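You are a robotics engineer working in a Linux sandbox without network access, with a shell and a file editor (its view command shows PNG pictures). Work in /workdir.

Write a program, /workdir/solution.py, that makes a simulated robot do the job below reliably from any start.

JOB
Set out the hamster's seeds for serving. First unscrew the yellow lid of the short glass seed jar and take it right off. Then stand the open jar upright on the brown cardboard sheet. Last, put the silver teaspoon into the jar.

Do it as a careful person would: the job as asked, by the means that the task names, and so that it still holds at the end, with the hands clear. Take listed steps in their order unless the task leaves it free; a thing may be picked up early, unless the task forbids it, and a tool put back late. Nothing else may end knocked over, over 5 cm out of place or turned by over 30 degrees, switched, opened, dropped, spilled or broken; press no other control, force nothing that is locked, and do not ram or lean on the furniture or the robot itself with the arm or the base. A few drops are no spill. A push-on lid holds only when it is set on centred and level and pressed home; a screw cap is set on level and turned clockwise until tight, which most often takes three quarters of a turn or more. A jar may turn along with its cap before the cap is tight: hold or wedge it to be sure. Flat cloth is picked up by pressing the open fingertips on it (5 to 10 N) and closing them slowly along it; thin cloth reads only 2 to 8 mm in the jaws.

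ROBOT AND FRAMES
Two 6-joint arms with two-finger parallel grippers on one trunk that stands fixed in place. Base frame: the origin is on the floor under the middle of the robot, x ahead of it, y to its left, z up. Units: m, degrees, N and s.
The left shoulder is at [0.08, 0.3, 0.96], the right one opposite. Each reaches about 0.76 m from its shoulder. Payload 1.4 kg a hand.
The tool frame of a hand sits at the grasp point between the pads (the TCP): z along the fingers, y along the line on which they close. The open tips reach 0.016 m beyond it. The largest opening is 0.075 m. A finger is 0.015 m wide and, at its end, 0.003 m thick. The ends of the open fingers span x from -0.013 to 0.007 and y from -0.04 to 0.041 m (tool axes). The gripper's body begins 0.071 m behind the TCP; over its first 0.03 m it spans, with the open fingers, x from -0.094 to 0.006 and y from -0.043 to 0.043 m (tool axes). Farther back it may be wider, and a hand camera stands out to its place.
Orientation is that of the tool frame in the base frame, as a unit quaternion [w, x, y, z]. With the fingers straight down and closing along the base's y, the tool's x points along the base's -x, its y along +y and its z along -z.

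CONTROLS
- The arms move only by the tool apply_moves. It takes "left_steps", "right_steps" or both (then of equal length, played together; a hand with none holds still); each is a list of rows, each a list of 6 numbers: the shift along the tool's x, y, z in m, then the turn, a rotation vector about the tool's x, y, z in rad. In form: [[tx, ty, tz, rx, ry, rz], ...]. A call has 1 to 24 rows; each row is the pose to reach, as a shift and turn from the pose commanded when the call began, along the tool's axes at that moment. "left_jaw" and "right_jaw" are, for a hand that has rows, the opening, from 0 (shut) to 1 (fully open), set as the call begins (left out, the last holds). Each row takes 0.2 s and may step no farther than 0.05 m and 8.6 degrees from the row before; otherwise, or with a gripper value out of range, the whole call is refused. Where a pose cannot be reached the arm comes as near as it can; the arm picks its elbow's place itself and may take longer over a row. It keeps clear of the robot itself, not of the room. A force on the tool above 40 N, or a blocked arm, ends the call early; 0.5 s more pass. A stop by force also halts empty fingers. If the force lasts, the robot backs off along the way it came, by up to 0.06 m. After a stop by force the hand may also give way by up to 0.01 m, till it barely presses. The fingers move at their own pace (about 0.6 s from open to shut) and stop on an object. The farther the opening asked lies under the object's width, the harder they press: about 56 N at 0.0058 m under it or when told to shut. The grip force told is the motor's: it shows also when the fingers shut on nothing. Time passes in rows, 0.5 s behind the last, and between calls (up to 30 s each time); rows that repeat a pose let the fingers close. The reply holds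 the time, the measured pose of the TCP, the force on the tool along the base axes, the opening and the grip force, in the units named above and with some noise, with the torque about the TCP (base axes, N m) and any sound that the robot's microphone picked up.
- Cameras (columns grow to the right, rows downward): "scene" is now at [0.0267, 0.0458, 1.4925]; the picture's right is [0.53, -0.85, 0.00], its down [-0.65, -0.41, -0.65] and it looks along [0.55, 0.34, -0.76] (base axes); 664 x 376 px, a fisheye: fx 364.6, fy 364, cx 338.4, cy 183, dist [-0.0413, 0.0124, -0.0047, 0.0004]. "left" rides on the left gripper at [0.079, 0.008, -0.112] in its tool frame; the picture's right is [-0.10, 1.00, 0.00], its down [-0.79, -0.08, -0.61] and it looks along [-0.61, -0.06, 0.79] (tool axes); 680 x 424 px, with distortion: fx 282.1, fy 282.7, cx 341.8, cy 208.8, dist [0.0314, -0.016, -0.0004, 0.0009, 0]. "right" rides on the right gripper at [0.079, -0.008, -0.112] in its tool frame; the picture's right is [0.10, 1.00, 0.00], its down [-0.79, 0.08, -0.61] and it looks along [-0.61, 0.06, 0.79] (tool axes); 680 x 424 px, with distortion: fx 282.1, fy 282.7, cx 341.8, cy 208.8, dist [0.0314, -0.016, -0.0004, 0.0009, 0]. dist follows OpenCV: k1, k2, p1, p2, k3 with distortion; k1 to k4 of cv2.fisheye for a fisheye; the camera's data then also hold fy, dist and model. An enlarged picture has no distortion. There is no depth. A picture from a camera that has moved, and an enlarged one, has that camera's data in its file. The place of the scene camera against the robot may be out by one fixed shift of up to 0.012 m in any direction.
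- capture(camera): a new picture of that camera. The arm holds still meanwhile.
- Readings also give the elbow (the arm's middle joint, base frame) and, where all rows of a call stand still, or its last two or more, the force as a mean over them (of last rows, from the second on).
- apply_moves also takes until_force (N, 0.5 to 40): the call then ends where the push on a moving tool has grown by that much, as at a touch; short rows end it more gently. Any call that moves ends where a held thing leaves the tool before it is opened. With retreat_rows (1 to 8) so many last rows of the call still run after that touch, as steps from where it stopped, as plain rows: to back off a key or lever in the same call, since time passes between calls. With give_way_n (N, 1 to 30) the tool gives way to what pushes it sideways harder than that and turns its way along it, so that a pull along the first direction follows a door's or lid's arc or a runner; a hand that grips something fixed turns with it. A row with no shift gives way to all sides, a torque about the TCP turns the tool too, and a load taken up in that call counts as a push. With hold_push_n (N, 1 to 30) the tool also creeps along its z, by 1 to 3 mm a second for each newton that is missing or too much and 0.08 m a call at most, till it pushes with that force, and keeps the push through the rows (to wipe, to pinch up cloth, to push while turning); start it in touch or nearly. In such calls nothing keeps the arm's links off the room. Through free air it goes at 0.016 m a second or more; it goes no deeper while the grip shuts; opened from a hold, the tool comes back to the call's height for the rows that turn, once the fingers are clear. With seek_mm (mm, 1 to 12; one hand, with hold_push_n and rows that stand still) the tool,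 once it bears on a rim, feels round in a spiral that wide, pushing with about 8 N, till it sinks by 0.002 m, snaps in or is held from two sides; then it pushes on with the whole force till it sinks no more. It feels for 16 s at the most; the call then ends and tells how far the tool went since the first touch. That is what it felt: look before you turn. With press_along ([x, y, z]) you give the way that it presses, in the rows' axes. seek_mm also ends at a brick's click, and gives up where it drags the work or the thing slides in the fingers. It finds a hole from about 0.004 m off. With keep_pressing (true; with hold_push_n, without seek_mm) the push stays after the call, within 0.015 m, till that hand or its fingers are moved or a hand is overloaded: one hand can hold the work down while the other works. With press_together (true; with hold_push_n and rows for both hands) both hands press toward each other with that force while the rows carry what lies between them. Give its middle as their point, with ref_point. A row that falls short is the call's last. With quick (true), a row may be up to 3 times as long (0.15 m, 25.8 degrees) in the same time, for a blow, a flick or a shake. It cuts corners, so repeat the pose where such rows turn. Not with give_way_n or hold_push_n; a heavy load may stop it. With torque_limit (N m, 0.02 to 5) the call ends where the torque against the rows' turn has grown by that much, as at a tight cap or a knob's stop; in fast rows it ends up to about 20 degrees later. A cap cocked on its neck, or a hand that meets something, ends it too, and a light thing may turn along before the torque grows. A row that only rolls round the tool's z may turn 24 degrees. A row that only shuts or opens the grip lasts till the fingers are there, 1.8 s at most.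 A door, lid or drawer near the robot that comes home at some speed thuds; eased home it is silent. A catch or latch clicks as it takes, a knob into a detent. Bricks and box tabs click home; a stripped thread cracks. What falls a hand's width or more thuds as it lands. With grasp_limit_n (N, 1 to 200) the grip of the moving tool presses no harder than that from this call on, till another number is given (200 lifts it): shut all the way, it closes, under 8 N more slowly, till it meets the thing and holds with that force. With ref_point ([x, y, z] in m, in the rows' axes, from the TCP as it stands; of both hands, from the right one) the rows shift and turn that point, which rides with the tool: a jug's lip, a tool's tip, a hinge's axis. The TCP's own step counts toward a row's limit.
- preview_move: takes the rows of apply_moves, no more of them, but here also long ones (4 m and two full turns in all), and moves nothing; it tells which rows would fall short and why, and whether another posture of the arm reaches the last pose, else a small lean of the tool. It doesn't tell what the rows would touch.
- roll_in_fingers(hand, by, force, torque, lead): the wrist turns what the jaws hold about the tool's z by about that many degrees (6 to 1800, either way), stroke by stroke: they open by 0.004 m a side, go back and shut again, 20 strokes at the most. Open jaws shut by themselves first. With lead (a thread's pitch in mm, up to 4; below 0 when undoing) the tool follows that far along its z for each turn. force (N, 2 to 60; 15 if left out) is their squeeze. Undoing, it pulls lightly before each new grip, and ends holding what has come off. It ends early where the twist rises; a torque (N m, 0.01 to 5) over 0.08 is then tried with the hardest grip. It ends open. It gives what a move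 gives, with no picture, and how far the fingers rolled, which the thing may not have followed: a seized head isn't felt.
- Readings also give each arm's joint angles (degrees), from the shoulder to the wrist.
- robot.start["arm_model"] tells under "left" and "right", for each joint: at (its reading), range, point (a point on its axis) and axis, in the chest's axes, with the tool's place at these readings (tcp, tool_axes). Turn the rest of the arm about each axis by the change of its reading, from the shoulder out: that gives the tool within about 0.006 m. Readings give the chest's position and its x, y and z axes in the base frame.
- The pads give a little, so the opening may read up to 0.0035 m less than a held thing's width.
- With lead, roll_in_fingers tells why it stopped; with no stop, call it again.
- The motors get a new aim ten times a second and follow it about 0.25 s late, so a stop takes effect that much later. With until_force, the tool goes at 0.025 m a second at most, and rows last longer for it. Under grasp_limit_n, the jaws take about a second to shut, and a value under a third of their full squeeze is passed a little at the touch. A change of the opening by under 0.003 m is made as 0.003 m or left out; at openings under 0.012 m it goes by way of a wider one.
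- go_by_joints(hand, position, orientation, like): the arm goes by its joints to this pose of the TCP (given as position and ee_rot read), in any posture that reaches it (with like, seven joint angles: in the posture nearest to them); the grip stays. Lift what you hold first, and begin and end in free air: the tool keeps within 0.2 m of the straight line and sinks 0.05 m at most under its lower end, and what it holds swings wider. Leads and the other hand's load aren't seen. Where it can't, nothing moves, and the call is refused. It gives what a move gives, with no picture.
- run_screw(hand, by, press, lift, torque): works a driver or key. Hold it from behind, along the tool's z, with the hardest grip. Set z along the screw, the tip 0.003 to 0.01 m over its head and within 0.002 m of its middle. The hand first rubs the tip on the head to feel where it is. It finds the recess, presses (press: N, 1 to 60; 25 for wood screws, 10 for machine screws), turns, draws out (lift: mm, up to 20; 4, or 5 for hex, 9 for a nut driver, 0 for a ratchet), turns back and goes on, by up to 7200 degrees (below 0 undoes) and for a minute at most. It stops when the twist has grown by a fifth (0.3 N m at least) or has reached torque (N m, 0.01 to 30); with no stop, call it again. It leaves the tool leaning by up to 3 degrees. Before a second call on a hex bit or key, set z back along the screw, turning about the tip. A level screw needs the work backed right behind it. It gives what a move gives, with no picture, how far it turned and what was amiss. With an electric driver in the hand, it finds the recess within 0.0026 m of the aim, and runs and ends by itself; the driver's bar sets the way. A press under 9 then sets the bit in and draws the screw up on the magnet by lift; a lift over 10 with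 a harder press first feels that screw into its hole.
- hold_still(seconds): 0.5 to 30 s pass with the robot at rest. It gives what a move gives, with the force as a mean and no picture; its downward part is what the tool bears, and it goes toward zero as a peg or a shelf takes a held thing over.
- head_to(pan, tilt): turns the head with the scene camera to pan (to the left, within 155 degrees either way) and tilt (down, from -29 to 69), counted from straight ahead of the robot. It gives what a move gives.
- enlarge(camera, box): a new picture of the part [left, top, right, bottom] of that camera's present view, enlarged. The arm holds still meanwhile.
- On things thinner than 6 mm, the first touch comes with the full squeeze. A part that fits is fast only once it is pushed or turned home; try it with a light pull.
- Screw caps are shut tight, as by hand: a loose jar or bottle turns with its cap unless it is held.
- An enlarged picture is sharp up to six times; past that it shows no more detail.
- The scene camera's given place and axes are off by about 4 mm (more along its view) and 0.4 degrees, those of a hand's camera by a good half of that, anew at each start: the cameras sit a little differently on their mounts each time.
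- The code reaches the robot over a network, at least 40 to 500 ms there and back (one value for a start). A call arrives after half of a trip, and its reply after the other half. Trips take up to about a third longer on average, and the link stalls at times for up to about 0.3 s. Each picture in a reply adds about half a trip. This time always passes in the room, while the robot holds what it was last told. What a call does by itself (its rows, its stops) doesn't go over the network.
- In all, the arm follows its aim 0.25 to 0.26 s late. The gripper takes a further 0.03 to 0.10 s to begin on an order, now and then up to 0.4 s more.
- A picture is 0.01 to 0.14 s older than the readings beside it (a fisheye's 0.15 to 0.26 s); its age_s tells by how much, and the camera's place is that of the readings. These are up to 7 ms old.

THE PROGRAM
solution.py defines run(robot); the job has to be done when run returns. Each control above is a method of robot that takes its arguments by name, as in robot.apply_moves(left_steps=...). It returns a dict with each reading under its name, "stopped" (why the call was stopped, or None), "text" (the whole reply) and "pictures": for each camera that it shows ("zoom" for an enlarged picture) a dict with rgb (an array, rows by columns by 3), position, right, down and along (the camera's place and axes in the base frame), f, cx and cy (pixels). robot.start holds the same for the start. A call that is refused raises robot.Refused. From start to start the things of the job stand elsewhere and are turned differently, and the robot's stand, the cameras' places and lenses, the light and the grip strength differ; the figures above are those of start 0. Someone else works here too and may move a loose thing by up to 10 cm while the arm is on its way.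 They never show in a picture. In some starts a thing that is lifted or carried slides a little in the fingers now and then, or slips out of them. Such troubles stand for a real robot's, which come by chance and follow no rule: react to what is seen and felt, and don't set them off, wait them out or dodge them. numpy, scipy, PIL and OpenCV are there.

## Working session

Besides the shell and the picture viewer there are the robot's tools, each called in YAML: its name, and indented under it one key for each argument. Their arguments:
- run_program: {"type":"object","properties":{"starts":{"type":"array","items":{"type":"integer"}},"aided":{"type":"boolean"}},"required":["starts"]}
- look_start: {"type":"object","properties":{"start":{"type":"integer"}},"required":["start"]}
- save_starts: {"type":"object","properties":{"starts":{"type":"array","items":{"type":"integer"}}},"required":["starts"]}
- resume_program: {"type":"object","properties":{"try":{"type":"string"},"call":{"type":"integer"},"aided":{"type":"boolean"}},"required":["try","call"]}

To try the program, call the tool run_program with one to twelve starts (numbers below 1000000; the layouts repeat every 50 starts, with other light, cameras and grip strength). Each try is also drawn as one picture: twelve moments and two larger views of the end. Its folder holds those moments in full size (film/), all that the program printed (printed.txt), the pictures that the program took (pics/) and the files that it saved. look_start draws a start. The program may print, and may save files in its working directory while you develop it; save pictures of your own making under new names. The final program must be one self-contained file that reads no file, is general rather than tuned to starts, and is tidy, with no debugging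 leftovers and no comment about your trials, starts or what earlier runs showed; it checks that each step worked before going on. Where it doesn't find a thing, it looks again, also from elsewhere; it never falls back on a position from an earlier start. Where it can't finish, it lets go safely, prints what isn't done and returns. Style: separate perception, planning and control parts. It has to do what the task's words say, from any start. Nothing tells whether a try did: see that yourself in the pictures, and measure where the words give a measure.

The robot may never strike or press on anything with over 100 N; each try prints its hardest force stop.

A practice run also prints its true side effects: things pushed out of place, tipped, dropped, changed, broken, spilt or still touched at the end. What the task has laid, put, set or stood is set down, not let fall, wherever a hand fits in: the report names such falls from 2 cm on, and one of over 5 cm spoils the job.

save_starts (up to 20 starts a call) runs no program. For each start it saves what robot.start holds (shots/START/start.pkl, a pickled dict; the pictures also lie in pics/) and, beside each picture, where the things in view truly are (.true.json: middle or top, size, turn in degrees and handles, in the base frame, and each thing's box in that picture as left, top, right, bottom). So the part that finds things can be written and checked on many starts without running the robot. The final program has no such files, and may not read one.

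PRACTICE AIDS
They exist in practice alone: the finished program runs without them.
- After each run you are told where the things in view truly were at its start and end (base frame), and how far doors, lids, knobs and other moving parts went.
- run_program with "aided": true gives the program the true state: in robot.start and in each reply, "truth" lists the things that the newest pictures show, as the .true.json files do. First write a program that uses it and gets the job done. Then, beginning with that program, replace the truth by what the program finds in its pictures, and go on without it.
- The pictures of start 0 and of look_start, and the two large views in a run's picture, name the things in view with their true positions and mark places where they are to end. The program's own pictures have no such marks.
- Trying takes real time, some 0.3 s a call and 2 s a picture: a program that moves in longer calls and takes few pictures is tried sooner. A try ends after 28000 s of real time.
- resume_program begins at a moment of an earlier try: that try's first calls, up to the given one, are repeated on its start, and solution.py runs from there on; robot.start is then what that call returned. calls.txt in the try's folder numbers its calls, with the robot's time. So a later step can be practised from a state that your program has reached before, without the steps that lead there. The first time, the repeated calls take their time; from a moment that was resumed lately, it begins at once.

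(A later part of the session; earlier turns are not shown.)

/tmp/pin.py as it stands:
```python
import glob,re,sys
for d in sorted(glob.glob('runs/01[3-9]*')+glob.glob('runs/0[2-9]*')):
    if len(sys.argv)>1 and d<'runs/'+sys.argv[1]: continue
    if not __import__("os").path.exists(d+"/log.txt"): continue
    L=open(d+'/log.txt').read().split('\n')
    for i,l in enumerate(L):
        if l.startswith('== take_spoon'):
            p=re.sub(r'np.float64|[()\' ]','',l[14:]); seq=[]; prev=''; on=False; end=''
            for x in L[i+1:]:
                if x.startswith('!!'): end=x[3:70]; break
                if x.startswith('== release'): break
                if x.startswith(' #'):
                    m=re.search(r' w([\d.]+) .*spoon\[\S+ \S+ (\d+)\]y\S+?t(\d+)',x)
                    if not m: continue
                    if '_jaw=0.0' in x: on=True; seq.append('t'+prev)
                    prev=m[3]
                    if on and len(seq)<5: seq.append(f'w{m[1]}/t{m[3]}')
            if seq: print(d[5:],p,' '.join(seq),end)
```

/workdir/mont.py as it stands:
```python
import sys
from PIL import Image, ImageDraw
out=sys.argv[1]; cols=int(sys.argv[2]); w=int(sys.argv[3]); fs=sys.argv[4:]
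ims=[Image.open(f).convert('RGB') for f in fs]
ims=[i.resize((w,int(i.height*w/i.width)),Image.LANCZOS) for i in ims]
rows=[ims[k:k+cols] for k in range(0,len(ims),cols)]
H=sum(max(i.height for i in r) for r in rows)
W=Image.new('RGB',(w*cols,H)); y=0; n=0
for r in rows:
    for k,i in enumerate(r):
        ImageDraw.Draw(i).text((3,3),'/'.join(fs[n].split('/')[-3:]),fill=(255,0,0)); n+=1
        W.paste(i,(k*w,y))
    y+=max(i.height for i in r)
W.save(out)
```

run_program:
  starts: [77,104,100,101,105,106,107,108,109,110,111,112]
  aided: true

```text
start 77: the program ran to its end; ended at 389 s after 210 calls; force stops 0; side effects: none; picture: runs/029_start77/film.png
truly, at the start (base frame, m): seed jar middle [0.529, -0.156, 0.799], turned -55.0 degrees; cardboard offcut middle [0.5, 0.105, 0.752], turned 18.0 degrees; teaspoon middle [0.396, -0.164, 0.757], turned 68.0 degrees; seed jar lid middle [0.529, -0.156, 0.844], turned -55.0 degrees; belt switch middle [0.662, 0.318, 0.798], turned to -11.0 degrees (shut -11.0, open 11.0); speed dial middle [0.662, 0.263, 0.802], turned to 0.0 degrees (shut -120.0, open 120.0); direction lever middle [0.654, 0.211, 0.814], turned to -24.0 degrees (shut -24.0, open 24.0); lantern switch middle [0.662, 0.17, 0.798], turned to -11.0 degrees (shut -11.0, open 11.0); lap reset button middle [0.714, 0.184, 0.814], slid to -0.0 (shut 0.0, open 0.002); water dish middle [0.65, 0.08, 0.765], turned -90.0 degrees; sponge middle [0.65, -0.03, 0.766]; cardboard mini crate middle [0.704, 0.58, 0.763], turned -54.0 degrees; dusting brush middle [0.83, 0.252, 0.831], turned -91.0 degrees
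truly, at the end (base frame, m): seed jar middle [0.502, 0.107, 0.803], turned -33.0 degrees; cardboard offcut middle [0.5, 0.105, 0.752], turned 18.0 degrees; teaspoon middle [0.495, 0.099, 0.834], turned 41.0 degrees; seed jar lid middle [0.386, -0.018, 0.757], turned -97.0 degrees; belt switch middle [0.662, 0.318, 0.798], turned to -11.0 degrees (shut -11.0, open 11.0)
truly, parts that move: belt switch turns from -11 (shut) to 11 (open) degrees: -11 at the start, -11 to -11 on the way, -11 at the end; speed dial turns from -120 (shut) to 120 (open) degrees: 0 at the start, 0 to 0 on the way, 0 at the end; direction lever turns from -24 (shut) to 24 (open) degrees: -24 at the start, -24 to -24 on the way, -24 at the end; lantern switch turns from -11 (shut) to 11 (open) degrees: -11 at the start, -11 to -11 on the way, -11 at the end; lap reset button slides from 0 (shut) to 2 (open) mm: -0 at the start, -0 to -0 on the way, -0 at the end; spray bottle trigger turns from 0 (shut) to 20 (open) degrees: -0 at the start, -0 to -0 on the way, -0 at the end
Starting over, as the jar has slid in the fingers.
Done: the open jar stands on the cardboard sheet with the teaspoon in it.

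start 104: the program ran to its end; ended at 412 s after 227 calls; force stops 0; side effects: none; picture: runs/029_start104/film.png
truly, at the start (base frame, m): seed jar middle [0.492, -0.077, 0.799], turned 94.0 degrees; cardboard offcut middle [0.504, 0.111, 0.752], turned 126.0 degrees; teaspoon middle [0.642, -0.047, 0.757], turned -156.0 degrees; seed jar lid middle [0.492, -0.077, 0.844], turned 94.0 degrees; direction lever middle [0.754, 0.311, 0.814], turned to -24.0 degrees (shut -24.0, open 24.0); lantern switch middle [0.762, 0.27, 0.798], turned to -11.0 degrees (shut -11.0, open 11.0); speed dial middle [0.762, 0.363, 0.802], turned to 0.0 degrees (shut -120.0, open 120.0); water dish middle [0.75, 0.18, 0.765], turned -90.0 degrees; belt switch middle [0.762, 0.418, 0.798], turned to -11.0 degrees (shut -11.0, open 11.0); lap reset button middle [0.814, 0.284, 0.814], slid to -0.0 (shut 0.0, open 0.002); sponge middle [0.75, 0.07, 0.766]
truly, at the end (base frame, m): seed jar middle [0.513, 0.111, 0.803], turned 118.0 degrees; cardboard offcut middle [0.504, 0.111, 0.752], turned 126.0 degrees; teaspoon middle [0.519, 0.102, 0.83], turned 142.0 degrees
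truly, parts that move: direction lever turns from -24 (shut) to 24 (open) degrees: -24 at the start, -24 to -24 on the way, -24 at the end; lantern switch turns from -11 (shut) to 11 (open) degrees: -11 at the start, -11 to -11 on the way, -11 at the end; speed dial turns from -120 (shut) to 120 (open) degrees: 0 at the start, 0 to 0 on the way, 0 at the end; belt switch turns from -11 (shut) to 11 (open) degrees: -11 at the start, -11 to -11 on the way, -11 at the end; lap reset button slides from 0 (shut) to 2 (open) mm: -0 at the start, -0 to -0 on the way, -0 at the end; spray bottle trigger turns from 0 (shut) to 20 (open) degrees: -0 at the start, -0 to -0 on the way, -0 at the end
Starting over, as the spoon is not where it was.
Done: the open jar stands on the cardboard sheet with the teaspoon in it.

start 100: the program ran to its end; ended at 563 s after 319 calls; force stops 0; side effects: none; picture: runs/029_start100/film.png
truly, at the start (base frame, m): seed jar middle [0.601, -0.068, 0.799], turned -46.0 degrees; cardboard offcut middle [0.539, 0.235, 0.752], turned 58.0 degrees; teaspoon middle [0.49, 0.062, 0.757], turned 117.0 degrees; seed jar lid middle [0.601, -0.068, 0.844], turned -46.0 degrees; lantern switch middle [0.712, 0.27, 0.798], turned to -11.0 degrees (shut -11.0, open 11.0); speed dial middle [0.712, 0.363, 0.802], turned to 0.0 degrees (shut -120.0, open 120.0); water dish middle [0.7, 0.18, 0.765], turned -90.0 degrees; lap reset button middle [0.764, 0.284, 0.814], slid to -0.0 (shut 0.0, open 0.002); sponge middle [0.7, 0.07, 0.766]
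truly, at the end (base frame, m): seed jar middle [0.55, 0.221, 0.803], turned -8.0 degrees; cardboard offcut middle [0.541, 0.233, 0.752], turned 60.0 degrees; teaspoon middle [0.558, 0.21, 0.832], turned 124.0 degrees
truly, parts that move: lantern switch turns from -11 (shut) to 11 (open) degrees: -11 at the start, -11 to -11 on the way, -11 at the end; speed dial turns from -120 (shut) to 120 (open) degrees: 0 at the start, 0 to 0 on the way, 0 at the end; lap reset button slides from 0 (shut) to 2 (open) mm: -0 at the start, -0 to -0 on the way, -0 at the end; spray bottle trigger turns from 0 (shut) to 20 (open) degrees: -0 at the start, -0 to -0 on the way, -0 at the end; direction lever turns from -24 (shut) to 24 (open) degrees: -24 at the start, -24 to -24 on the way, -24 at the end; belt switch turns from -11 (shut) to 11 (open) degrees: -11 at the start, -11 to -11 on the way, -11 at the end
Starting over, as the spoon is not where it was.
Starting over, as the spoon slipped out of the right hand.
Starting over, as the left arm was stopped: stopped in row 10 (left hand): the held thing left the tool; the commanded pose is now the measured one.
Done: the open jar stands on the cardboard sheet with the teaspoon in it.

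start 101: the program ran to its end; ended at 426 s after 240 calls; force stops 0; side effects: none; picture: runs/029_start101/film.png
truly, at the start (base frame, m): seed jar middle [0.437, -0.096, 0.799], turned 16.0 degrees; cardboard offcut middle [0.481, 0.274, 0.752], turned -9.0 degrees; teaspoon middle [0.538, -0.015, 0.757], turned -172.0 degrees; seed jar lid middle [0.437, -0.096, 0.844], turned 16.0 degrees; lantern switch middle [0.712, 0.27, 0.798], turned to -11.0 degrees (shut -11.0, open 11.0); speed dial middle [0.712, 0.363, 0.802], turned to 0.0 degrees (shut -120.0, open 120.0); belt switch middle [0.712, 0.418, 0.798], turned to -11.0 degrees (shut -11.0, open 11.0); water dish middle [0.7, 0.18, 0.765], turned -90.0 degrees; lap reset button middle [0.764, 0.284, 0.814], slid to -0.0 (shut 0.0, open 0.002); sponge middle [0.7, 0.07, 0.766]
truly, at the end (base frame, m): seed jar middle [0.49, 0.276, 0.803], turned 73.0 degrees; cardboard offcut middle [0.481, 0.274, 0.752], turned -9.0 degrees; teaspoon middle [0.497, 0.281, 0.829], turned -76.0 degrees
truly, parts that move: lantern switch turns from -11 (shut) to 11 (open) degrees: -11 at the start, -11 to -11 on the way, -11 at the end; speed dial turns from -120 (shut) to 120 (open) degrees: 0 at the start, 0 to 0 on the way, 0 at the end; belt switch turns from -11 (shut) to 11 (open) degrees: -11 at the start, -11 to -11 on the way, -11 at the end; lap reset button slides from 0 (shut) to 2 (open) mm: -0 at the start, -0 to -0 on the way, -0 at the end; spray bottle trigger turns from 0 (shut) to 20 (open) degrees: -0 at the start, -0 to -0 on the way, -0 at the end; direction lever turns from -24 (shut) to 24 (open) degrees: -24 at the start, -24 to -24 on the way, -24 at the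 end
Starting over, as the jar has slid in the fingers.
Starting over, as the spoon slipped out of the right hand.
Done: the open jar stands on the cardboard sheet with the teaspoon in it.

start 105: the program ran to its end; ended at 299 s after 175 calls; force stops 0; side effects: none; picture: runs/029_start105/film.png
truly, at the start (base frame, m): seed jar middle [0.473, -0.101, 0.799], turned -133.0 degrees; cardboard offcut middle [0.536, 0.173, 0.752], turned 19.0 degrees; teaspoon middle [0.542, 0.026, 0.757], turned 8.0 degrees; seed jar lid middle [0.473, -0.101, 0.844], turned -133.0 degrees; lantern switch middle [0.712, 0.27, 0.798], turned to -11.0 degrees (shut -11.0, open 11.0); speed dial middle [0.712, 0.363, 0.802], turned to 0.0 degrees (shut -120.0, open 120.0); water dish middle [0.7, 0.18, 0.765], turned -90.0 degrees; lap reset button middle [0.764, 0.284, 0.814], slid to -0.0 (shut 0.0, open 0.002); sponge middle [0.7, 0.07, 0.766]
truly, at the end (base frame, m): seed jar middle [0.54, 0.174, 0.803], turned -107.0 degrees; cardboard offcut middle [0.536, 0.173, 0.752], turned 19.0 degrees; teaspoon middle [0.547, 0.164, 0.829], turned 129.0 degrees
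truly, parts that move: lantern switch turns from -11 (shut) to 11 (open) degrees: -11 at the start, -11 to -11 on the way, -11 at the end; speed dial turns from -120 (shut) to 120 (open) degrees: 0 at the start, 0 to 0 on the way, 0 at the end; lap reset button slides from 0 (shut) to 2 (open) mm: -0 at the start, -0 to -0 on the way, -0 at the end; direction lever turns from -24 (shut) to 24 (open) degrees: -24 at the start, -24 to -24 on the way, -24 at the end; belt switch turns from -11 (shut) to 11 (open) degrees: -11 at the start, -11 to -11 on the way, -11 at the end; spray bottle trigger turns from 0 (shut) to 20 (open) degrees: -0 at the start, -0 to -0 on the way, -0 at the end
Starting over, as the spoon is not where it was.
Done: the open jar stands on the cardboard sheet with the teaspoon in it.

start 106: the program ran to its end; ended at 446 s after 268 calls; force stops 0; side effects: none; picture: runs/029_start106/film.png
truly, at the start (base frame, m): seed jar middle [0.62, -0.109, 0.799], turned 13.0 degrees; cardboard offcut middle [0.508, 0.114, 0.752], turned 104.0 degrees; teaspoon middle [0.5, -0.054, 0.757], turned -59.0 degrees; seed jar lid middle [0.62, -0.109, 0.844], turned 13.0 degrees; direction lever middle [0.754, 0.261, 0.814], turned to -24.0 degrees (shut -24.0, open 24.0); speed dial middle [0.762, 0.313, 0.802], turned to 0.0 degrees (shut -120.0, open 120.0); belt switch middle [0.762, 0.368, 0.798], turned to -11.0 degrees (shut -11.0, open 11.0); lantern switch middle [0.762, 0.22, 0.798], turned to -11.0 degrees (shut -11.0, open 11.0); water dish middle [0.75, 0.13, 0.765], turned -90.0 degrees; lap reset button middle [0.814, 0.234, 0.814], slid to -0.0 (shut 0.0, open 0.002)
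truly, at the end (base frame, m): seed jar middle [0.506, 0.116, 0.803], turned 36.0 degrees; cardboard offcut middle [0.508, 0.114, 0.752], turned 104.0 degrees; teaspoon middle [0.503, 0.113, 0.83], turned 50.0 degrees
truly, parts that move: direction lever turns from -24 (shut) to 24 (open) degrees: -24 at the start, -24 to -24 on the way, -24 at the end; speed dial turns from -120 (shut) to 120 (open) degrees: 0 at the start, 0 to 0 on the way, 0 at the end; belt switch turns from -11 (shut) to 11 (open) degrees: -11 at the start, -11 to -11 on the way, -11 at the end; lantern switch turns from -11 (shut) to 11 (open) degrees: -11 at the start, -11 to -11 on the way, -11 at the end; lap reset button slides from 0 (shut) to 2 (open) mm: -0 at the start, -0 to -0 on the way, -0 at the end; spray bottle trigger turns from 0 (shut) to 20 (open) degrees: -0 at the start, -0 to -0 on the way, -0 at the end
Starting over, as the spoon is not where it was.
Done: the open jar stands on the cardboard sheet with the teaspoon in it.

start 107: the program ran to its end; ended at 350 s after 201 calls; force stops 0; side effects: none; picture: runs/029_start107/film.png
truly, at the start (base frame, m): seed jar middle [0.398, -0.063, 0.799], turned 118.0 degrees; cardboard offcut middle [0.497, 0.162, 0.752], turned 16.0 degrees; teaspoon middle [0.485, -0.071, 0.757], turned -102.0 degrees; seed jar lid middle [0.398, -0.063, 0.844], turned 118.0 degrees; direction lever middle [0.654, 0.261, 0.814], turned to -24.0 degrees (shut -24.0, open 24.0); speed dial middle [0.662, 0.313, 0.802], turned to 0.0 degrees (shut -120.0, open 120.0); belt switch middle [0.662, 0.368, 0.798], turned to -11.0 degrees (shut -11.0, open 11.0); lantern switch middle [0.662, 0.22, 0.798],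 turned to -11.0 degrees (shut -11.0, open 11.0); water dish middle [0.65, 0.13, 0.765], turned -90.0 degrees; lap reset button middle [0.714, 0.234, 0.814], slid to -0.0 (shut 0.0, open 0.002); sponge middle [0.65, 0.02, 0.766]; dusting brush middle [0.83, 0.302, 0.831], turned -91.0 degrees; brush pot middle [0.83, 0.32, 0.793], turned -90.0 degrees
truly, at the end (base frame, m): seed jar middle [0.499, 0.167, 0.803], turned 129.0 degrees; cardboard offcut middle [0.497, 0.162, 0.752], turned 16.0 degrees; teaspoon middle [0.499, 0.155, 0.829], turned 100.0 degrees; seed jar lid middle [0.389, -0.122, 0.757], turned 1.0 degrees; belt switch middle [0.662, 0.368, 0.798], turned to -11.0 degrees (shut -11.0, open 11.0); speed dial middle [0.662, 0.313, 0.802], turned to 0.0 degrees (shut -120.0, open 120.0); direction lever middle [0.654, 0.261, 0.814], turned to -24.0 degrees (shut -24.0, open 24.0)
truly, parts that move: direction lever turns from -24 (shut) to 24 (open) degrees: -24 at the start, -24 to -24 on the way, -24 at the end; speed dial turns from -120 (shut) to 120 (open) degrees: 0 at the start, 0 to 0 on the way, 0 at the end; belt switch turns from -11 (shut) to 11 (open) degrees: -11 at the start, -11 to -11 on the way, -11 at the end; lantern switch turns from -11 (shut) to 11 (open) degrees: -11 at the start, -11 to -11 on the way, -11 at the end; lap reset button slides from 0 (shut) to 2 (open) mm: -0 at the start, -0 to -0 on the way, -0 at the end; spray bottle trigger turns from 0 (shut) to 20 (open) degrees: -0 at the start, -0 to -0 on the way, -0 at the end
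Done: the open jar stands on the cardboard sheet with the teaspoon in it.

start 108: the program ran to its end; ended at 346 s after 195 calls; force stops 0; side effects: none; picture: runs/029_start108/film.png
truly, at the start (base frame, m): seed jar middle [0.655, -0.148, 0.799], turned -116.0 degrees; cardboard offcut middle [0.56, 0.091, 0.752], turned -141.0 degrees; teaspoon middle [0.519, -0.08, 0.757], turned -45.0 degrees; seed jar lid middle [0.655, -0.148, 0.844], turned -116.0 degrees; direction lever middle [0.754, 0.261, 0.814], turned to -24.0 degrees (shut -24.0, open 24.0); speed dial middle [0.762, 0.313, 0.802], turned to 0.0 degrees (shut -120.0, open 120.0); belt switch middle [0.762, 0.368, 0.798], turned to -11.0 degrees (shut -11.0, open 11.0); lantern switch middle [0.762, 0.22, 0.798], turned to -11.0 degrees (shut -11.0, open 11.0); water dish middle [0.75, 0.13, 0.765], turned -90.0 degrees; lap reset button middle [0.814, 0.234, 0.814], slid to -0.0 (shut 0.0, open 0.002)
truly, at the end (base frame, m): seed jar middle [0.561, 0.095, 0.803], turned -89.0 degrees; cardboard offcut middle [0.56, 0.091, 0.752], turned -141.0 degrees; teaspoon middle [0.551, 0.107, 0.835], turned -77.0 degrees
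truly, parts that move: direction lever turns from -24 (shut) to 24 (open) degrees: -24 at the start, -24 to -24 on the way, -24 at the end; speed dial turns from -120 (shut) to 120 (open) degrees: 0 at the start, 0 to 0 on the way, 0 at the end; belt switch turns from -11 (shut) to 11 (open) degrees: -11 at the start, -11 to -11 on the way, -11 at the end; lantern switch turns from -11 (shut) to 11 (open) degrees: -11 at the start, -11 to -11 on the way, -11 at the end; lap reset button slides from 0 (shut) to 2 (open) mm: -0 at the start, -0 to -0 on the way, -0 at the end; spray bottle trigger turns from 0 (shut) to 20 (open) degrees: -0 at the start, -0 to -0 on the way, -0 at the end
Done: the open jar stands on the cardboard sheet with the teaspoon in it.

start 109: the program ran to its end; ended at 494 s after 284 calls; force stops 0; side effects: none; picture: runs/029_start109/film.png
truly, at the start (base frame, m): seed jar middle [0.524, -0.132, 0.799], turned 173.0 degrees; cardboard offcut middle [0.467, 0.171, 0.752], turned 64.0 degrees; teaspoon middle [0.483, 0.02, 0.757], turned -137.0 degrees; seed jar lid middle [0.524, -0.132, 0.844], turned 173.0 degrees; direction lever middle [0.704, 0.261, 0.814], turned to -24.0 degrees (shut -24.0, open 24.0); speed dial middle [0.712, 0.313, 0.802], turned to 0.0 degrees (shut -120.0, open 120.0); lantern switch middle [0.712, 0.22, 0.798], turned to -11.0 degrees (shut -11.0, open 11.0); water dish middle [0.7, 0.13, 0.765], turned -90.0 degrees; lap reset button middle [0.764, 0.234, 0.814], slid to -0.0 (shut 0.0, open 0.002); sponge middle [0.7, 0.02, 0.766]
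truly, at the end (base frame, m): seed jar middle [0.466, 0.175, 0.803], turned -155.0 degrees; cardboard offcut middle [0.467, 0.171, 0.752], turned 64.0 degrees; teaspoon middle [0.461, 0.183, 0.83], turned -62.0 degrees
truly, parts that move: direction lever turns from -24 (shut) to 24 (open) degrees: -24 at the start, -24 to -24 on the way, -24 at the end; speed dial turns from -120 (shut) to 120 (open) degrees: 0 at the start, 0 to 0 on the way, 0 at the end; lantern switch turns from -11 (shut) to 11 (open) degrees: -11 at the start, -11 to -11 on the way, -11 at the end; lap reset button slides from 0 (shut) to 2 (open) mm: -0 at the start, -0 to -0 on the way, -0 at the end; spray bottle trigger turns from 0 (shut) to 20 (open) degrees: -0 at the start, -0 to -0 on the way, -0 at the end; belt switch turns from -11 (shut) to 11 (open) degrees: -11 at the start, -11 to -11 on the way, -11 at the end
Starting over, as the spoon slipped out of the right hand.
Starting over, as the spoon slipped out of the left hand.
Done: the open jar stands on the cardboard sheet with the teaspoon in it.

start 110: the program ran to its end; ended at 333 s after 215 calls; force stops 0; side effects: none; picture: runs/029_start110/film.png
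truly, at the start (base frame, m): seed jar middle [0.617, -0.085, 0.799], turned -78.0 degrees; cardboard offcut middle [0.455, 0.163, 0.752], turned 20.0 degrees; teaspoon middle [0.408, -0.047, 0.757], turned -99.0 degrees; seed jar lid middle [0.617, -0.085, 0.844], turned -78.0 degrees; speed dial middle [0.712, 0.313, 0.802], turned to 0.0 degrees (shut -120.0, open 120.0); belt switch middle [0.712, 0.368, 0.798], turned to -11.0 degrees (shut -11.0, open 11.0); lantern switch middle [0.712, 0.22, 0.798], turned to -11.0 degrees (shut -11.0, open 11.0); water dish middle [0.7, 0.13, 0.765], turned -90.0 degrees; lap reset button middle [0.764, 0.234, 0.814], slid to -0.0 (shut 0.0, open 0.002); sponge middle [0.7, 0.02, 0.766]
truly, at the end (base frame, m): seed jar middle [0.457, 0.163, 0.803], turned -49.0 degrees; cardboard offcut middle [0.455, 0.163, 0.752], turned 20.0 degrees; teaspoon middle [0.455, 0.175, 0.83], turned -82.0 degrees
truly, parts that move: speed dial turns from -120 (shut) to 120 (open) degrees: 0 at the start, 0 to 0 on the way, 0 at the end; belt switch turns from -11 (shut) to 11 (open) degrees: -11 at the start, -11 to -11 on the way, -11 at the end; lantern switch turns from -11 (shut) to 11 (open) degrees: -11 at the start, -11 to -11 on the way, -11 at the end; lap reset button slides from 0 (shut) to 2 (open) mm: -0 at the start, -0 to -0 on the way, -0 at the end; spray bottle trigger turns from 0 (shut) to 20 (open) degrees: -0 at the start, -0 to -0 on the way, -0 at the end; direction lever turns from -24 (shut) to 24 (open) degrees: -24 at the start, -24 to -24 on the way, -24 at the end
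Done: the open jar stands on the cardboard sheet with the teaspoon in it.

start 111: the program ran to its end; ended at 305 s after 195 calls; force stops 0; side effects: none; picture: runs/029_start111/film.png
truly, at the start (base frame, m): seed jar middle [0.487, -0.029, 0.799], turned -83.0 degrees; cardboard offcut middle [0.432, 0.252, 0.752], turned -5.0 degrees; teaspoon middle [0.476, 0.056, 0.757], turned 16.0 degrees; seed jar lid middle [0.487, -0.029, 0.844], turned -83.0 degrees; direction lever middle [0.704, 0.311, 0.814], turned to -24.0 degrees (shut -24.0, open 24.0); lantern switch middle [0.712, 0.27, 0.798], turned to -11.0 degrees (shut -11.0, open 11.0); speed dial middle [0.712, 0.363, 0.802], turned to 0.0 degrees (shut -120.0, open 120.0); water dish middle [0.7, 0.18, 0.765], turned -90.0 degrees; lap reset button middle [0.764, 0.284, 0.814], slid to -0.0 (shut 0.0, open 0.002); sponge middle [0.7, 0.07, 0.766]
truly, at the end (base frame, m): seed jar middle [0.436, 0.251, 0.803], turned -52.0 degrees; cardboard offcut middle [0.432, 0.252, 0.752], turned -5.0 degrees; teaspoon middle [0.437, 0.238, 0.828], turned 109.0 degrees
truly, parts that move: direction lever turns from -24 (shut) to 24 (open) degrees: -24 at the start, -24 to -24 on the way, -24 at the end; lantern switch turns from -11 (shut) to 11 (open) degrees: -11 at the start, -11 to -11 on the way, -11 at the end; speed dial turns from -120 (shut) to 120 (open) degrees: 0 at the start, 0 to 0 on the way, 0 at the end; lap reset button slides from 0 (shut) to 2 (open) mm: -0 at the start, -0 to -0 on the way, -0 at the end; belt switch turns from -11 (shut) to 11 (open) degrees: -11 at the start, -11 to -11 on the way, -11 at the end
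Done: the open jar stands on the cardboard sheet with the teaspoon in it.

start 112: the program ran to its end; ended at 429 s after 232 calls; force stops 0; side effects: none; picture: runs/029_start112/film.png
truly, at the start (base frame, m): seed jar middle [0.574, -0.046, 0.799], turned -92.0 degrees; cardboard offcut middle [0.482, 0.267, 0.752], turned 82.0 degrees; teaspoon middle [0.495, 0.092, 0.757], turned -169.0 degrees; seed jar lid middle [0.574, -0.046, 0.844], turned -92.0 degrees; lantern switch middle [0.712, 0.27, 0.798], turned to -11.0 degrees (shut -11.0, open 11.0); speed dial middle [0.712, 0.363, 0.802], turned to 0.0 degrees (shut -120.0, open 120.0); water dish middle [0.7, 0.18, 0.765], turned -90.0 degrees; lap reset button middle [0.764, 0.284, 0.814], slid to -0.0 (shut 0.0, open 0.002); sponge middle [0.7, 0.07, 0.766]
truly, at the end (base frame, m): seed jar middle [0.486, 0.267, 0.803], turned -50.0 degrees; cardboard offcut middle [0.482, 0.267, 0.752], turned 82.0 degrees; teaspoon middle [0.484, 0.278, 0.828], turned -84.0 degrees
truly, parts that move: lantern switch turns from -11 (shut) to 11 (open) degrees: -11 at the start, -11 to -11 on the way, -11 at the end; speed dial turns from -120 (shut) to 120 (open) degrees: 0 at the start, 0 to 0 on the way, 0 at the end; lap reset button slides from 0 (shut) to 2 (open) mm: -0 at the start, -0 to -0 on the way, -0 at the end; direction lever turns from -24 (shut) to 24 (open) degrees: -24 at the start, -24 to -24 on the way, -24 at the end; belt switch turns from -11 (shut) to 11 (open) degrees: -11 at the start, -11 to -11 on the way, -11 at the end
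Starting over, as the spoon is not where it was.
Done: the open jar stands on the cardboard sheet with the teaspoon in it.
```

```bash
cd /workdir && cat /tmp/drop.py | head -20; python3 /tmp/drop.py 029 | cut -c1-200 | head -30; python3 /tmp/pin.py 029 | cut -c1-200 | head -40
```

```text
import glob,re,sys
for d in sorted(glob.glob(f'runs/{sys.argv[1]}*/log.txt')):
    L=open(d).read().split('\n'); idx=[i for i,l in enumerate(L) if l.startswith('note standing')]
    if not idx: continue
    i=idx[-1]; g=lambda l: re.search(r' p\[\S+ \S+ (\d+)\].* w([\d.]+).*spoon\[\S+ \S+ (\d+)\]y\S+?t(\d+)',l)
    b=[g(l) for l in L[:i] if l.startswith(' #') and g(l)][-1]; a=[g(l) for l in L[i:] if l.startswith(' #') and g(l)]
    pin=[l for l in L[:i] if l.startswith('== take_spoon')][-1]
    print(d[5:-8],re.sub(r'np.float64|[()\' ]','',pin[14:]),'hand',b[1],'w',b[2],'spoon',b[3],'t',b[4],'->',[x[3] for x in a])
029_start100 left,-0.033,0,50,False hand 873 w 6.5 spoon 837 t 84 -> ['836', '834', '832', '832']
029_start101 right,-0.033,0,90,True hand 865 w 7.2 spoon 828 t 93 -> ['829', '829', '829', '829']
029_start104 left,-0.033,0,90,True hand 863 w 6.8 spoon 837 t 85 -> ['835', '832', '830']
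029_start105 left,-0.033,0,50,False hand 870 w 6.7 spoon 835 t 86 -> ['833', '831', '829']
029_start106 left,-0.033,0,50,False hand 869 w 6.9 spoon 834 t 88 -> ['833', '831', '830']
029_start107 left,-0.033,0,50,False hand 878 w 7.0 spoon 836 t 88 -> ['835', '833', '829']
029_start108 left,-0.033,0,50,False hand 887 w 7.6 spoon 842 t 94 -> ['840', '837', '835']
029_start109 right,-0.033,0,90,True hand 866 w 7.0 spoon 835 t 92 -> ['833', '831', '830', '830']
029_start110 right,-0.033,0,90,True hand 868 w 7.1 spoon 835 t 91 -> ['835', '832', '830', '830']
029_start111 left,-0.033,0,50,False hand 878 w 7.1 spoon 836 t 87 -> ['834', '831', '828', '828']
029_start112 right,-0.033,0,90,True hand 866 w 7.0 spoon 836 t 91 -> ['835', '830', '828', '828']
029_start77 right,-0.033,0,50,False hand 877 w 7.0 spoon 840 t 100 -> ['836', '834', '834']
029_start100 left,-0.02,0,70,True t18 w6.0/t17 w6.0/t18 w6.0/t17 w6.0/t17 
029_start100 right,-0.033,0,90,True t18 w6.7/t17 w6.7/t17 w0.0/t13 aim_spoon the spoon slipped out of the right hand
029_start100 left,0.046,0,46,True t13 w26.7/t16 w26.5/t17 w8.3/t13 lay_down the left arm was stopped: stopped in row 10 (left hand): t
029_start100 left,-0.02,15,60,True t13 w1.8/t86 w1.8/t86 w1.8/t83 w1.8/t85 
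029_start100 left,-0.033,0,50,False t13 w6.7/t13 w6.7/t12 w6.5/t94 w6.5/t93 
029_start101 right,0.005,0,70,True t0 w5.0/t0 w0.0/t18 take_spoon the spoon slipped out of the right hand
029_start101 left,-0.02,0,60,True t18 w6.1/t14 w6.1/t16 w6.1/t14 w6.1/t14 
029_start101 right,-0.033,0,90,True t0 w7.2/t3 w7.2/t5 w7.2/t70 w7.2/t93 
029_start104 right,0.038,0,43,True t18 w26.8/t19 w26.8/t19 w26.8/t21 w26.8/t20 
029_start104 left,-0.02,0,52,True t18 w6.0/t16 w6.0/t16 w6.0/t15 w6.0/t15 
029_start104 left,-0.033,0,90,True t18 w6.8/t19 w6.8/t19 w6.8/t92 w6.8/t92 
029_start105 left,-0.033,0,50,False t13 w6.7/t8 w6.7/t8 w6.7/t92 w6.7/t93 
029_start106 left,-0.02,0,70,False t0 w6.4/t0 w6.4/t2 w6.4/t1 w6.4/t1 
029_start106 left,-0.02,15,52,False t18 w1.8/t88 w1.8/t90 w1.8/t107 w1.8/t88 
029_start106 left,-0.033,0,50,False t13 w6.9/t12 w6.9/t12 w6.9/t99 w6.9/t94 
029_start107 left,-0.033,0,50,False t0 w7.0/t1 w7.0/t2 w7.0/t53 w7.0/t95 
029_start108 left,-0.033,0,50,False t0 w7.6/t4 w7.6/t4 w7.6/t79 w7.6/t92 
029_start109 left,-0.02,0,70,True t0 w5.9/t0 w5.9/t1 w5.9/t2 w5.9/t1 
029_start109 right,-0.033,0,90,True t0 w7.0/t3 w7.0/t2 w0.0/t5 aim_spoon the spoon slipped out of the right hand
029_start109 left,-0.02,0,70,True t5 w6.3/t6 w0.0/t0 take_spoon the spoon slipped out of the left hand
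029_start109 left,0.005,0,70,True t0 w5.3/t0 w5.3/t2 w5.3/t1 w5.3/t1 
029_start109 right,-0.033,0,90,True t0 w7.0/t14 w7.0/t15 w7.0/t55 w7.0/t91 
029_start110 right,-0.033,0,90,True t0 w7.1/t10 w7.1/t10 w7.1/t95 w7.1/t97 
029_start111 left,-0.033,0,50,False t0 w7.1/t0 w7.1/t2 w7.1/t89 w7.1/t96 
029_start112 left,-0.02,0,70,True t0 w5.9/t11 w5.9/t11 w5.9/t10 w5.9/t10 
029_start112 right,-0.033,0,90,True t13 w7.0/t10 w7.0/t10 w7.0/t79 w7.0/t91 
029_start77 right,-0.033,0,50,False t0 w7.0/t2 w7.0/t3 w7.0/t85 w7.0/t97 
```

View /workdir/runs/029_start100/film.png

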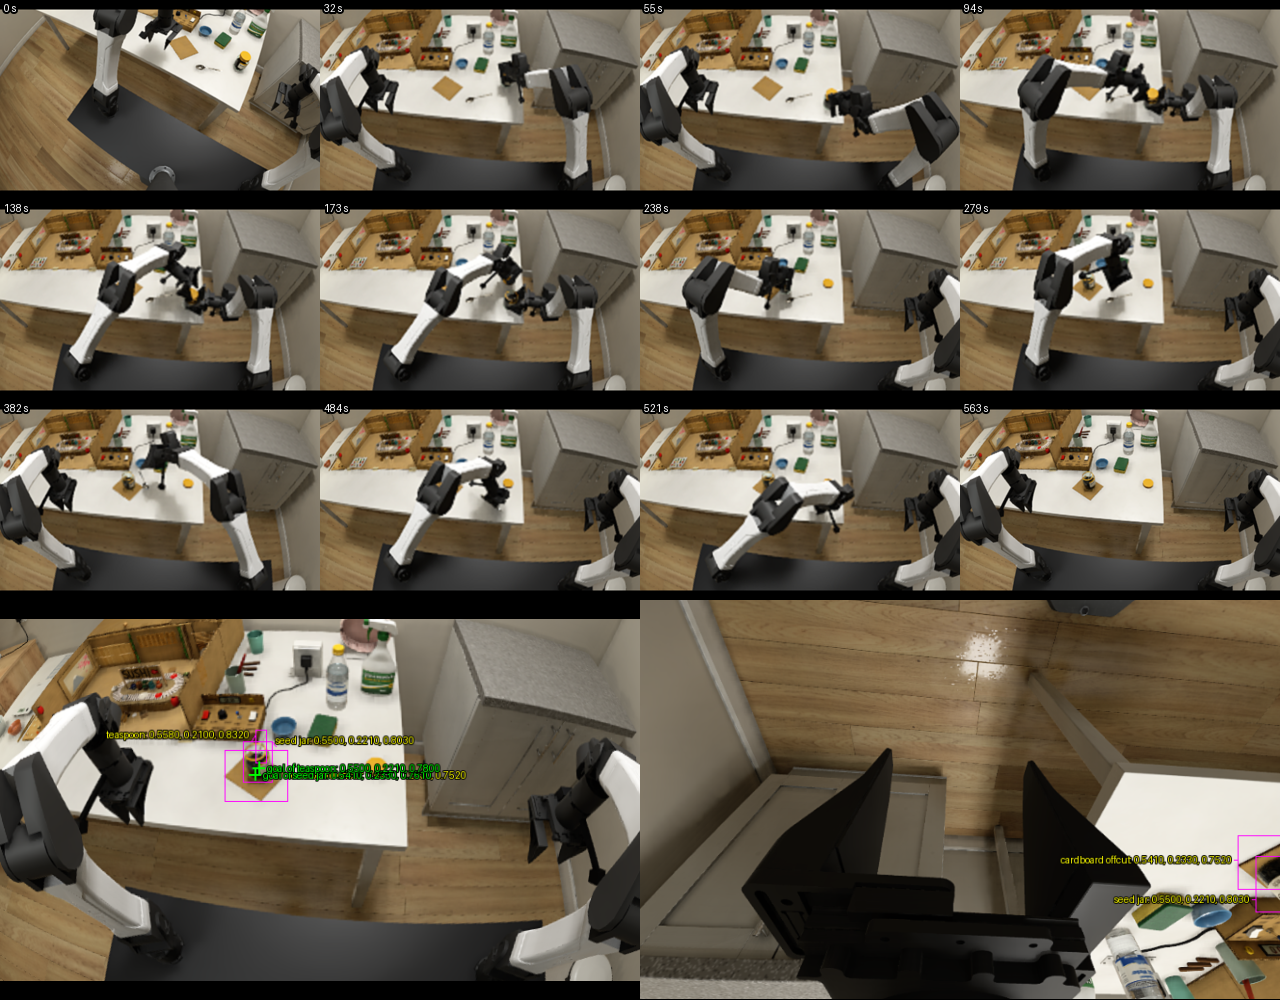

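```bash
cd /workdir && ls runs/029_start100 | head -8; ls runs/029_start100/pics | head -5; for s in 100 109; do grep -n -B9 -A1 "!! aim_spoon\|!! lay_down\|!! take_spoon the spoon slip" runs/029_start$s/log.txt | cut -c1-190; echo; done | head -80
```

```text
calls.txt
film
film.png
log.txt
pics
printed.txt
solution.py
v006_scene.jpg
000_left.json
000_left.png
000_right.json
000_right.png
000_scene.json
305- #218 366s R=5 p[467 -27 778] d[-0 9 -1] h-57 F[-1 -1 1] T0.0 w39.8 spoon[451 -7 757]y124t18  
306- #219 368s R=4 p[467 -26 767] d[-0 9 -1] h-57 F[-6 -2 2] T-0.06 w39.8 spoon[451 -7 757]y124t18  
307- #220 369s R=3 p[467 -26 767] d[-0 9 -1] h-57 F[-1 0 4] T-0.02 w39.5 spoon[451 -7 757]y124t18  
308- #221 370s R=3 p[467 -26 766] d[-0 9 -1] h-57 F[2 0 6] T-0.01 w39.5 spoon[451 -7 757]y124t18  
309--> lower True
310- #222 374s R=2 R_jaw=0.0 gl=20.0 p[468 -25 766] d[-0 9 -1] h-57 F[-1 -1 6] T0.0 w6.7 spoon[451 -7 757]y124t17  
311- #223 376s R=6 p[466 -28 786] d[-0 9 -3] h-58 F[2 0 -1] T0.02 w6.7 spoon[450 -9 777]y124t17  
312-== aim_spoon
313- #224 382s R=24 p[551 145 900] d[-5 12 -2] h31 F[1 1 0] T0.06 w0.0 jar[548 222 803]y-9t0 spoon[594 158 757]y-154t13 stopped in row 21 (right hand): the held thing left the tool; the comm
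314:!! aim_spoon the spoon slipped out of the right hand
315-!! insert_spoon the spoon slipped out of the right hand
--
339- #240 413s L=5 p[535 140 772] d[-5 19 -10] h26 F[1 -1 0] T0.0 w65.0 spoon[594 158 757]y-154t13  
340- #241 414s L=4 p[535 140 766] d[-5 19 -10] h27 F[-4 1 2] T-0.01 w65.0 spoon[594 158 757]y-154t13  
341- #242 415s L=3 p[537 140 766] d[-5 19 -10] h27 F[-6 4 3] T0.05 w65.0 spoon[594 158 757]y-154t13  
342- #243 417s L=3 p[537 140 766] d[-5 19 -10] h27 F[1 -1 5] T0.03 w65.0 spoon[594 158 757]y-154t13  
343--> lower True
344- #244 420s L=2 L_jaw=0.0 gl=20.0 p[538 140 762] d[-5 19 -10] h27 F[-1 0 3] T0.05 w26.7 spoon[596 155 757]y-152t16  
345- #245 422s L=6 p[533 142 789] d[-5 19 -10] h26 F[4 -2 -2] T0.07 w26.5 spoon[590 156 780]y-152t17  
346-== lay_down
347- #246 426s L=24 p[514 123 799] d[-5 19 -10] h-17 F[4 -4 -1] T0.03 w8.3 spoon[578 134 757]y164t13 stopped in row 10 (left hand): the held thing left the tool; the commanded pose is now th
348:!! lay_down the left arm was stopped: stopped in row 10 (left hand): the held thing left the tool; the commanded pose is now the measured one
349-!! move_spoon the left arm was stopped: stopped in row 10 (left hand): the held thing left the tool; the commanded pose is now the measured one
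350-== withdraw
351-== lay_down
352- #247 428s L=9 p[465 128 780] d[-4 18 -13] h-23 F[3 -2 -1] T0.06 w0.5 spoon[578 134 757]y164t13  
353:!! lay_down the spoon slipped out of the left hand
354-== release

228- #184 304s R=3 p[483 -24 766] d[0 3 -3] h-38 F[7 4 0] T0.05 w39.9 spoon[458 -7 757]y142t0  
229- #185 305s R=3 p[482 -24 764] d[0 3 -3] h-38 F[0 0 3] T-0.02 w39.9 spoon[458 -7 757]y142t0  
230- #186 306s R=3 p[482 -24 763] d[0 3 -3] h-38 F[-3 -1 3] T-0.01 w39.9 spoon[458 -7 757]y142t0  
231- #187 308s R=3 p[482 -24 763] d[0 3 -3] h-38 F[4 2 4] T0.03 w39.9 spoon[458 -7 757]y142t0  
232--> lower True
233- #188 311s R=2 R_jaw=0.0 gl=20.0 p[478 -27 763] d[0 3 -3] h-38 F[-3 -2 4] T0.05 w7.0 spoon[455 -11 757]y140t3  
234- #189 313s R=6 p[477 -28 782] d[0 3 -2] h-38 F[0 0 -2] T0.02 w7.0 spoon[453 -11 774]y140t2  
235-== aim_spoon
236- #190 315s R=24 p[497 -18 851] d[1 3 -2] h-38 F[-1 -1 1] T-0.01 w0.0 jar[466 175 803]y-155t0 spoon[472 -12 757]y144t5 stopped in row 4 (right hand): the held thing left the tool; the com
237:!! aim_spoon the spoon slipped out of the right hand
238-!! insert_spoon the spoon slipped out of the right hand
--
261-spoon#205 left score 0.78 spoon[470 -8] err[-2 4] y145 moved[-0 1] hand[-1 -2 1]
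262- #206 345s L=2 p[481 -15 788] d[0 6 -3] h-35 F[7 -6 -1] T0.03 w39.9 spoon[472 -12 757]y144t5  
263- #207 347s L=5 p[480 -15 776] d[0 6 -3] h-35 F[0 0 2] T0.01 w39.9 spoon[472 -12 757]y144t5  
264- #208 348s L=3 p[479 -14 767] d[0 7 -3] h-35 F[-6 4 2] T-0.05 w39.9 spoon[472 -12 757]y144t5  
265- #209 350s L=3 p[479 -15 767] d[0 7 -3] h-35 F[-4 4 5] T-0.03 w39.9 spoon[472 -12 757]y144t5  
266- #210 351s L=3 p[479 -14 766] d[0 7 -3] h-35 F[-3 2 5] T-0.03 w39.9 spoon[472 -12 757]y144t5  
267--> lower True
268- #211 354s L=2 L_jaw=0.0 gl=20.0 p[486 -21 767] d[0 7 -3] h-35 F[3 -3 3] T-0.01 w6.3 spoon[472 -14 757]y145t6  
269- #212 356s L=6 p[484 -17 789] d[1 7 -4] h-35 F[-2 2 -1] T-0.04 w0.0 spoon[468 -9 757]y146t0 stopped in row 6 (left hand): the held thing left the tool; the commanded pose is now the meas
270:!! take_spoon the spoon slipped out of the left hand
271-!! move_spoon the spoon slipped out of the left hand
```

```bash
cd /workdir && python3 mont.py /tmp/m.png 2 640 runs/029_start100/pics/000_right.png runs/029_start100/pics/000_scene.png; grep -n "take_spoon\|aim_spoon\|lay_down\|note spoon" runs/029_start100/log.txt | cut -c1-150; sed -n '/^== insert_spoon/,$p' runs/029_start100/log.txt | tail -42 | cut -c1-170
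```

```text
10:note spoon [494 68] y115 score 0.96 err[4 6] y117
77:note spoon [494 64] y115 score 0.95 err[4 2] y117
141:== lay_down
169:note spoon [490 68] y115 score 0.95 err[0 6] y117
226:note spoon [490 68] y115 score 0.95 err[0 6] y117
229:== take_spoon ('left', np.float64(-0.02), 0, 70, True)
237:!! take_spoon the spoon is not where it was
250:note spoon [526 106] y115 score 0.82 err[-1 7] y117
253:== take_spoon ('left', np.float64(-0.02), 0, 70, True)
272:== lay_down
282:note spoon [451 -1] y122 score 1.00 err[0 6] y124
291:note spoon [450 0] y125 score 0.97 err[-1 7] y124
294:== take_spoon ('right', np.float64(-0.033), 0, 90, True)
312:== aim_spoon
314:!! aim_spoon the spoon slipped out of the right hand
327:note spoon [588 164] y205 score 0.79 err[-6 6] y-154
330:== take_spoon ('left', np.float64(0.046), 0, 46, True)
346:== lay_down
348:!! lay_down the left arm was stopped: stopped in row 10 (left hand): the held thing left the tool; the commanded pose is now the measured one
351:== lay_down
353:!! lay_down the spoon slipped out of the left hand
364:note spoon [574 142] y165 score 0.83 err[-4 8] y164
367:== take_spoon ('left', np.float64(-0.02), 15, 60, True)
384:== lay_down
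396:note spoon [450 -1] y62 score 1.00 err[-9 1] y39
406:note spoon [458 6] y40 score 0.97 err[-1 8] y39
409:== take_spoon ('left', np.float64(-0.033), 0, 50, False)
425:== aim_spoon
454:note spoon [642 210] y310 score 0.31 err[84 0] y124
 #290 510s L=8 p[422 -20 781] d[3 18 -5] h40 F[0 3 1] T-0.02 w39.8 spoon[459 -2 757]y39t13  
 #291 511s L=2 p[422 -22 782] d[3 18 -5] h39 F[0 2 -1] T0.01 w39.8 spoon[459 -2 757]y39t13  
spoon#292 left score 0.73 spoon[457 5] err[-2 7] y41 moved[-0 1] hand[1 -1 2]
 #293 512s L=2 p[425 -25 788] d[4 18 -3] h41 F[-4 5 1] T-0.01 w39.8 spoon[459 -2 757]y39t13  
 #294 514s L=2 p[423 -23 782] d[4 18 -3] h41 F[-3 6 1] T-0.03 w39.8 spoon[459 -2 757]y39t13  
 #295 515s L=5 p[422 -23 767] d[3 18 -3] h41 F[1 -2 1] T0.01 w39.8 spoon[459 -2 757]y39t13  
 #296 516s L=3 p[423 -23 766] d[3 18 -3] h41 F[1 -3 5] T0.0 w39.8 spoon[459 -2 757]y39t13  
 #297 518s L=3 p[423 -23 766] d[3 18 -3] h41 F[1 -2 6] T-0.03 w39.5 spoon[459 -2 757]y39t13  
-> lower True
 #298 521s L=2 L_jaw=0.0 gl=20.0 p[425 -25 765] d[3 18 -3] h41 F[-3 4 4] T0.06 w6.7 spoon[461 -4 757]y39t13  
 #299 523s L=6 p[422 -22 788] d[4 18 -4] h41 F[-1 0 -2] T0.02 w6.7 spoon[457 -1 778]y38t12  
== aim_spoon
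 #300 529s L=24 p[531 215 1058] d[-1 11 -16] h106 F[8 2 2] T-0.02 w6.5 jar[550 221 803]y-8t0 spoon[547 192 1021]y14t94  
 #301 531s L=6 p[543 233 980] d[-3 10 -16] h109 F[-5 -2 -2] T0.0 w6.5 jar[550 221 803]y-8t0 spoon[553 206 945]y-71t93  
 #302 532s L=2 p[546 232 991] d[-2 10 -16] h108 F[-4 -2 -2] T0.06 w6.5 jar[550 221 803]y-8t0 spoon[558 207 956]y-42t93  
 #303 533s L=2 p[545 233 985] d[-3 10 -16] h108 F[-8 -4 -3] T-0.01 w6.5 jar[550 221 803]y-8t0 spoon[556 208 950]y-36t93  
look#304 scene s1.3 sheet0.84 jar1.00 jar[547 228] err[-3 7]  
-> sight_spoon_aloft (array([389, 325]), np.float64(0.689738357845702))
 #305 537s L=3 p[547 233 983] d[-3 11 -14] h108 F[0 1 0] T-0.03 w6.5 jar[550 221 803]y-8t0 spoon[554 215 946]y98t84  
look#306 scene s0.7 sheet0.86 jar1.00 jar[547 228] err[-3 7]  
-> sight_spoon_aloft (array([362, 339]), np.float64(0.8261781594214155))
 #307 542s L=5 p[545 233 956] d[-4 11 -14] h108 F[0 1 1] T0.01 w6.5 jar[550 221 803]y-8t0 spoon[553 214 919]y100t84  
 #308 543s L=2 p[545 234 957] d[-4 11 -14] h108 F[3 1 0] T-0.04 w6.5 jar[550 221 803]y-8t0 spoon[552 214 919]y100t84  
 #309 547s L=15 p[546 232 889] d[-5 11 -15] h108 F[0 1 2] T-0.02 w6.5 jar[550 221 803]y-8t0 spoon[555 214 853]y93t84  
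 #310 548s L=4 p[544 233 878] d[-5 11 -15] h108 F[0 0 2] T-0.01 w6.5 jar[550 221 803]y-8t0 spoon[553 213 841]y100t84  
 #311 550s L=3 p[544 232 873] d[-5 11 -15] h108 F[-6 -1 1] T-0.03 w6.5 jar[550 221 803]y-8t0 spoon[553 213 837]y99t84  
-> lower False
note standing spoon [547 228] y0 score 1.00 
== release
 #312 551s L=2 L_jaw=0.47 gl=200.0 p[547 232 874] d[-5 11 -15] h108 F[0 1 2] T0.03 w34.5 jar[550 221 803]y-8t0 spoon[555 213 836]y116t81  
 #313 553s L=6 p[536 260 910] d[-5 10 -14] h108 F[5 2 -1] T0.02 w34.5 jar[550 221 803]y-8t0 spoon[557 211 834]y121t77  
== withdraw
 #314 559s L=24 p[266 418 948] d[-12 7 0] h0 F[6 1 2] T0.06 w34.5 jar[550 221 803]y-8t0 spoon[558 210 832]y124t75  
 #315 560s L=1 p[266 418 948] d[-12 7 0] h0 F[4 1 0] T0.06 w34.5 jar[550 221 803]y-8t0 spoon[558 210 832]y124t75  
== survey
note jar [550 232] y0 score 0.97 err[0 11] y-8
note sheet [537 240] y60 score 0.59 err[-4 7] y60
look#317 scene s0.4 sheet0.88 jar0.98 table1.00 table1.00 jar[547 228] err[-3 7]  
look#318 scene s1.1 sheet0.86 jar0.97 jar[547 228] err[-3 7]  
note lid [594 -72] y0 score 0.91 err[3 9] y-138
note spoon [642 210] y310 score 0.31 err[84 0] y124
-> handle_over_jar 1.0
```

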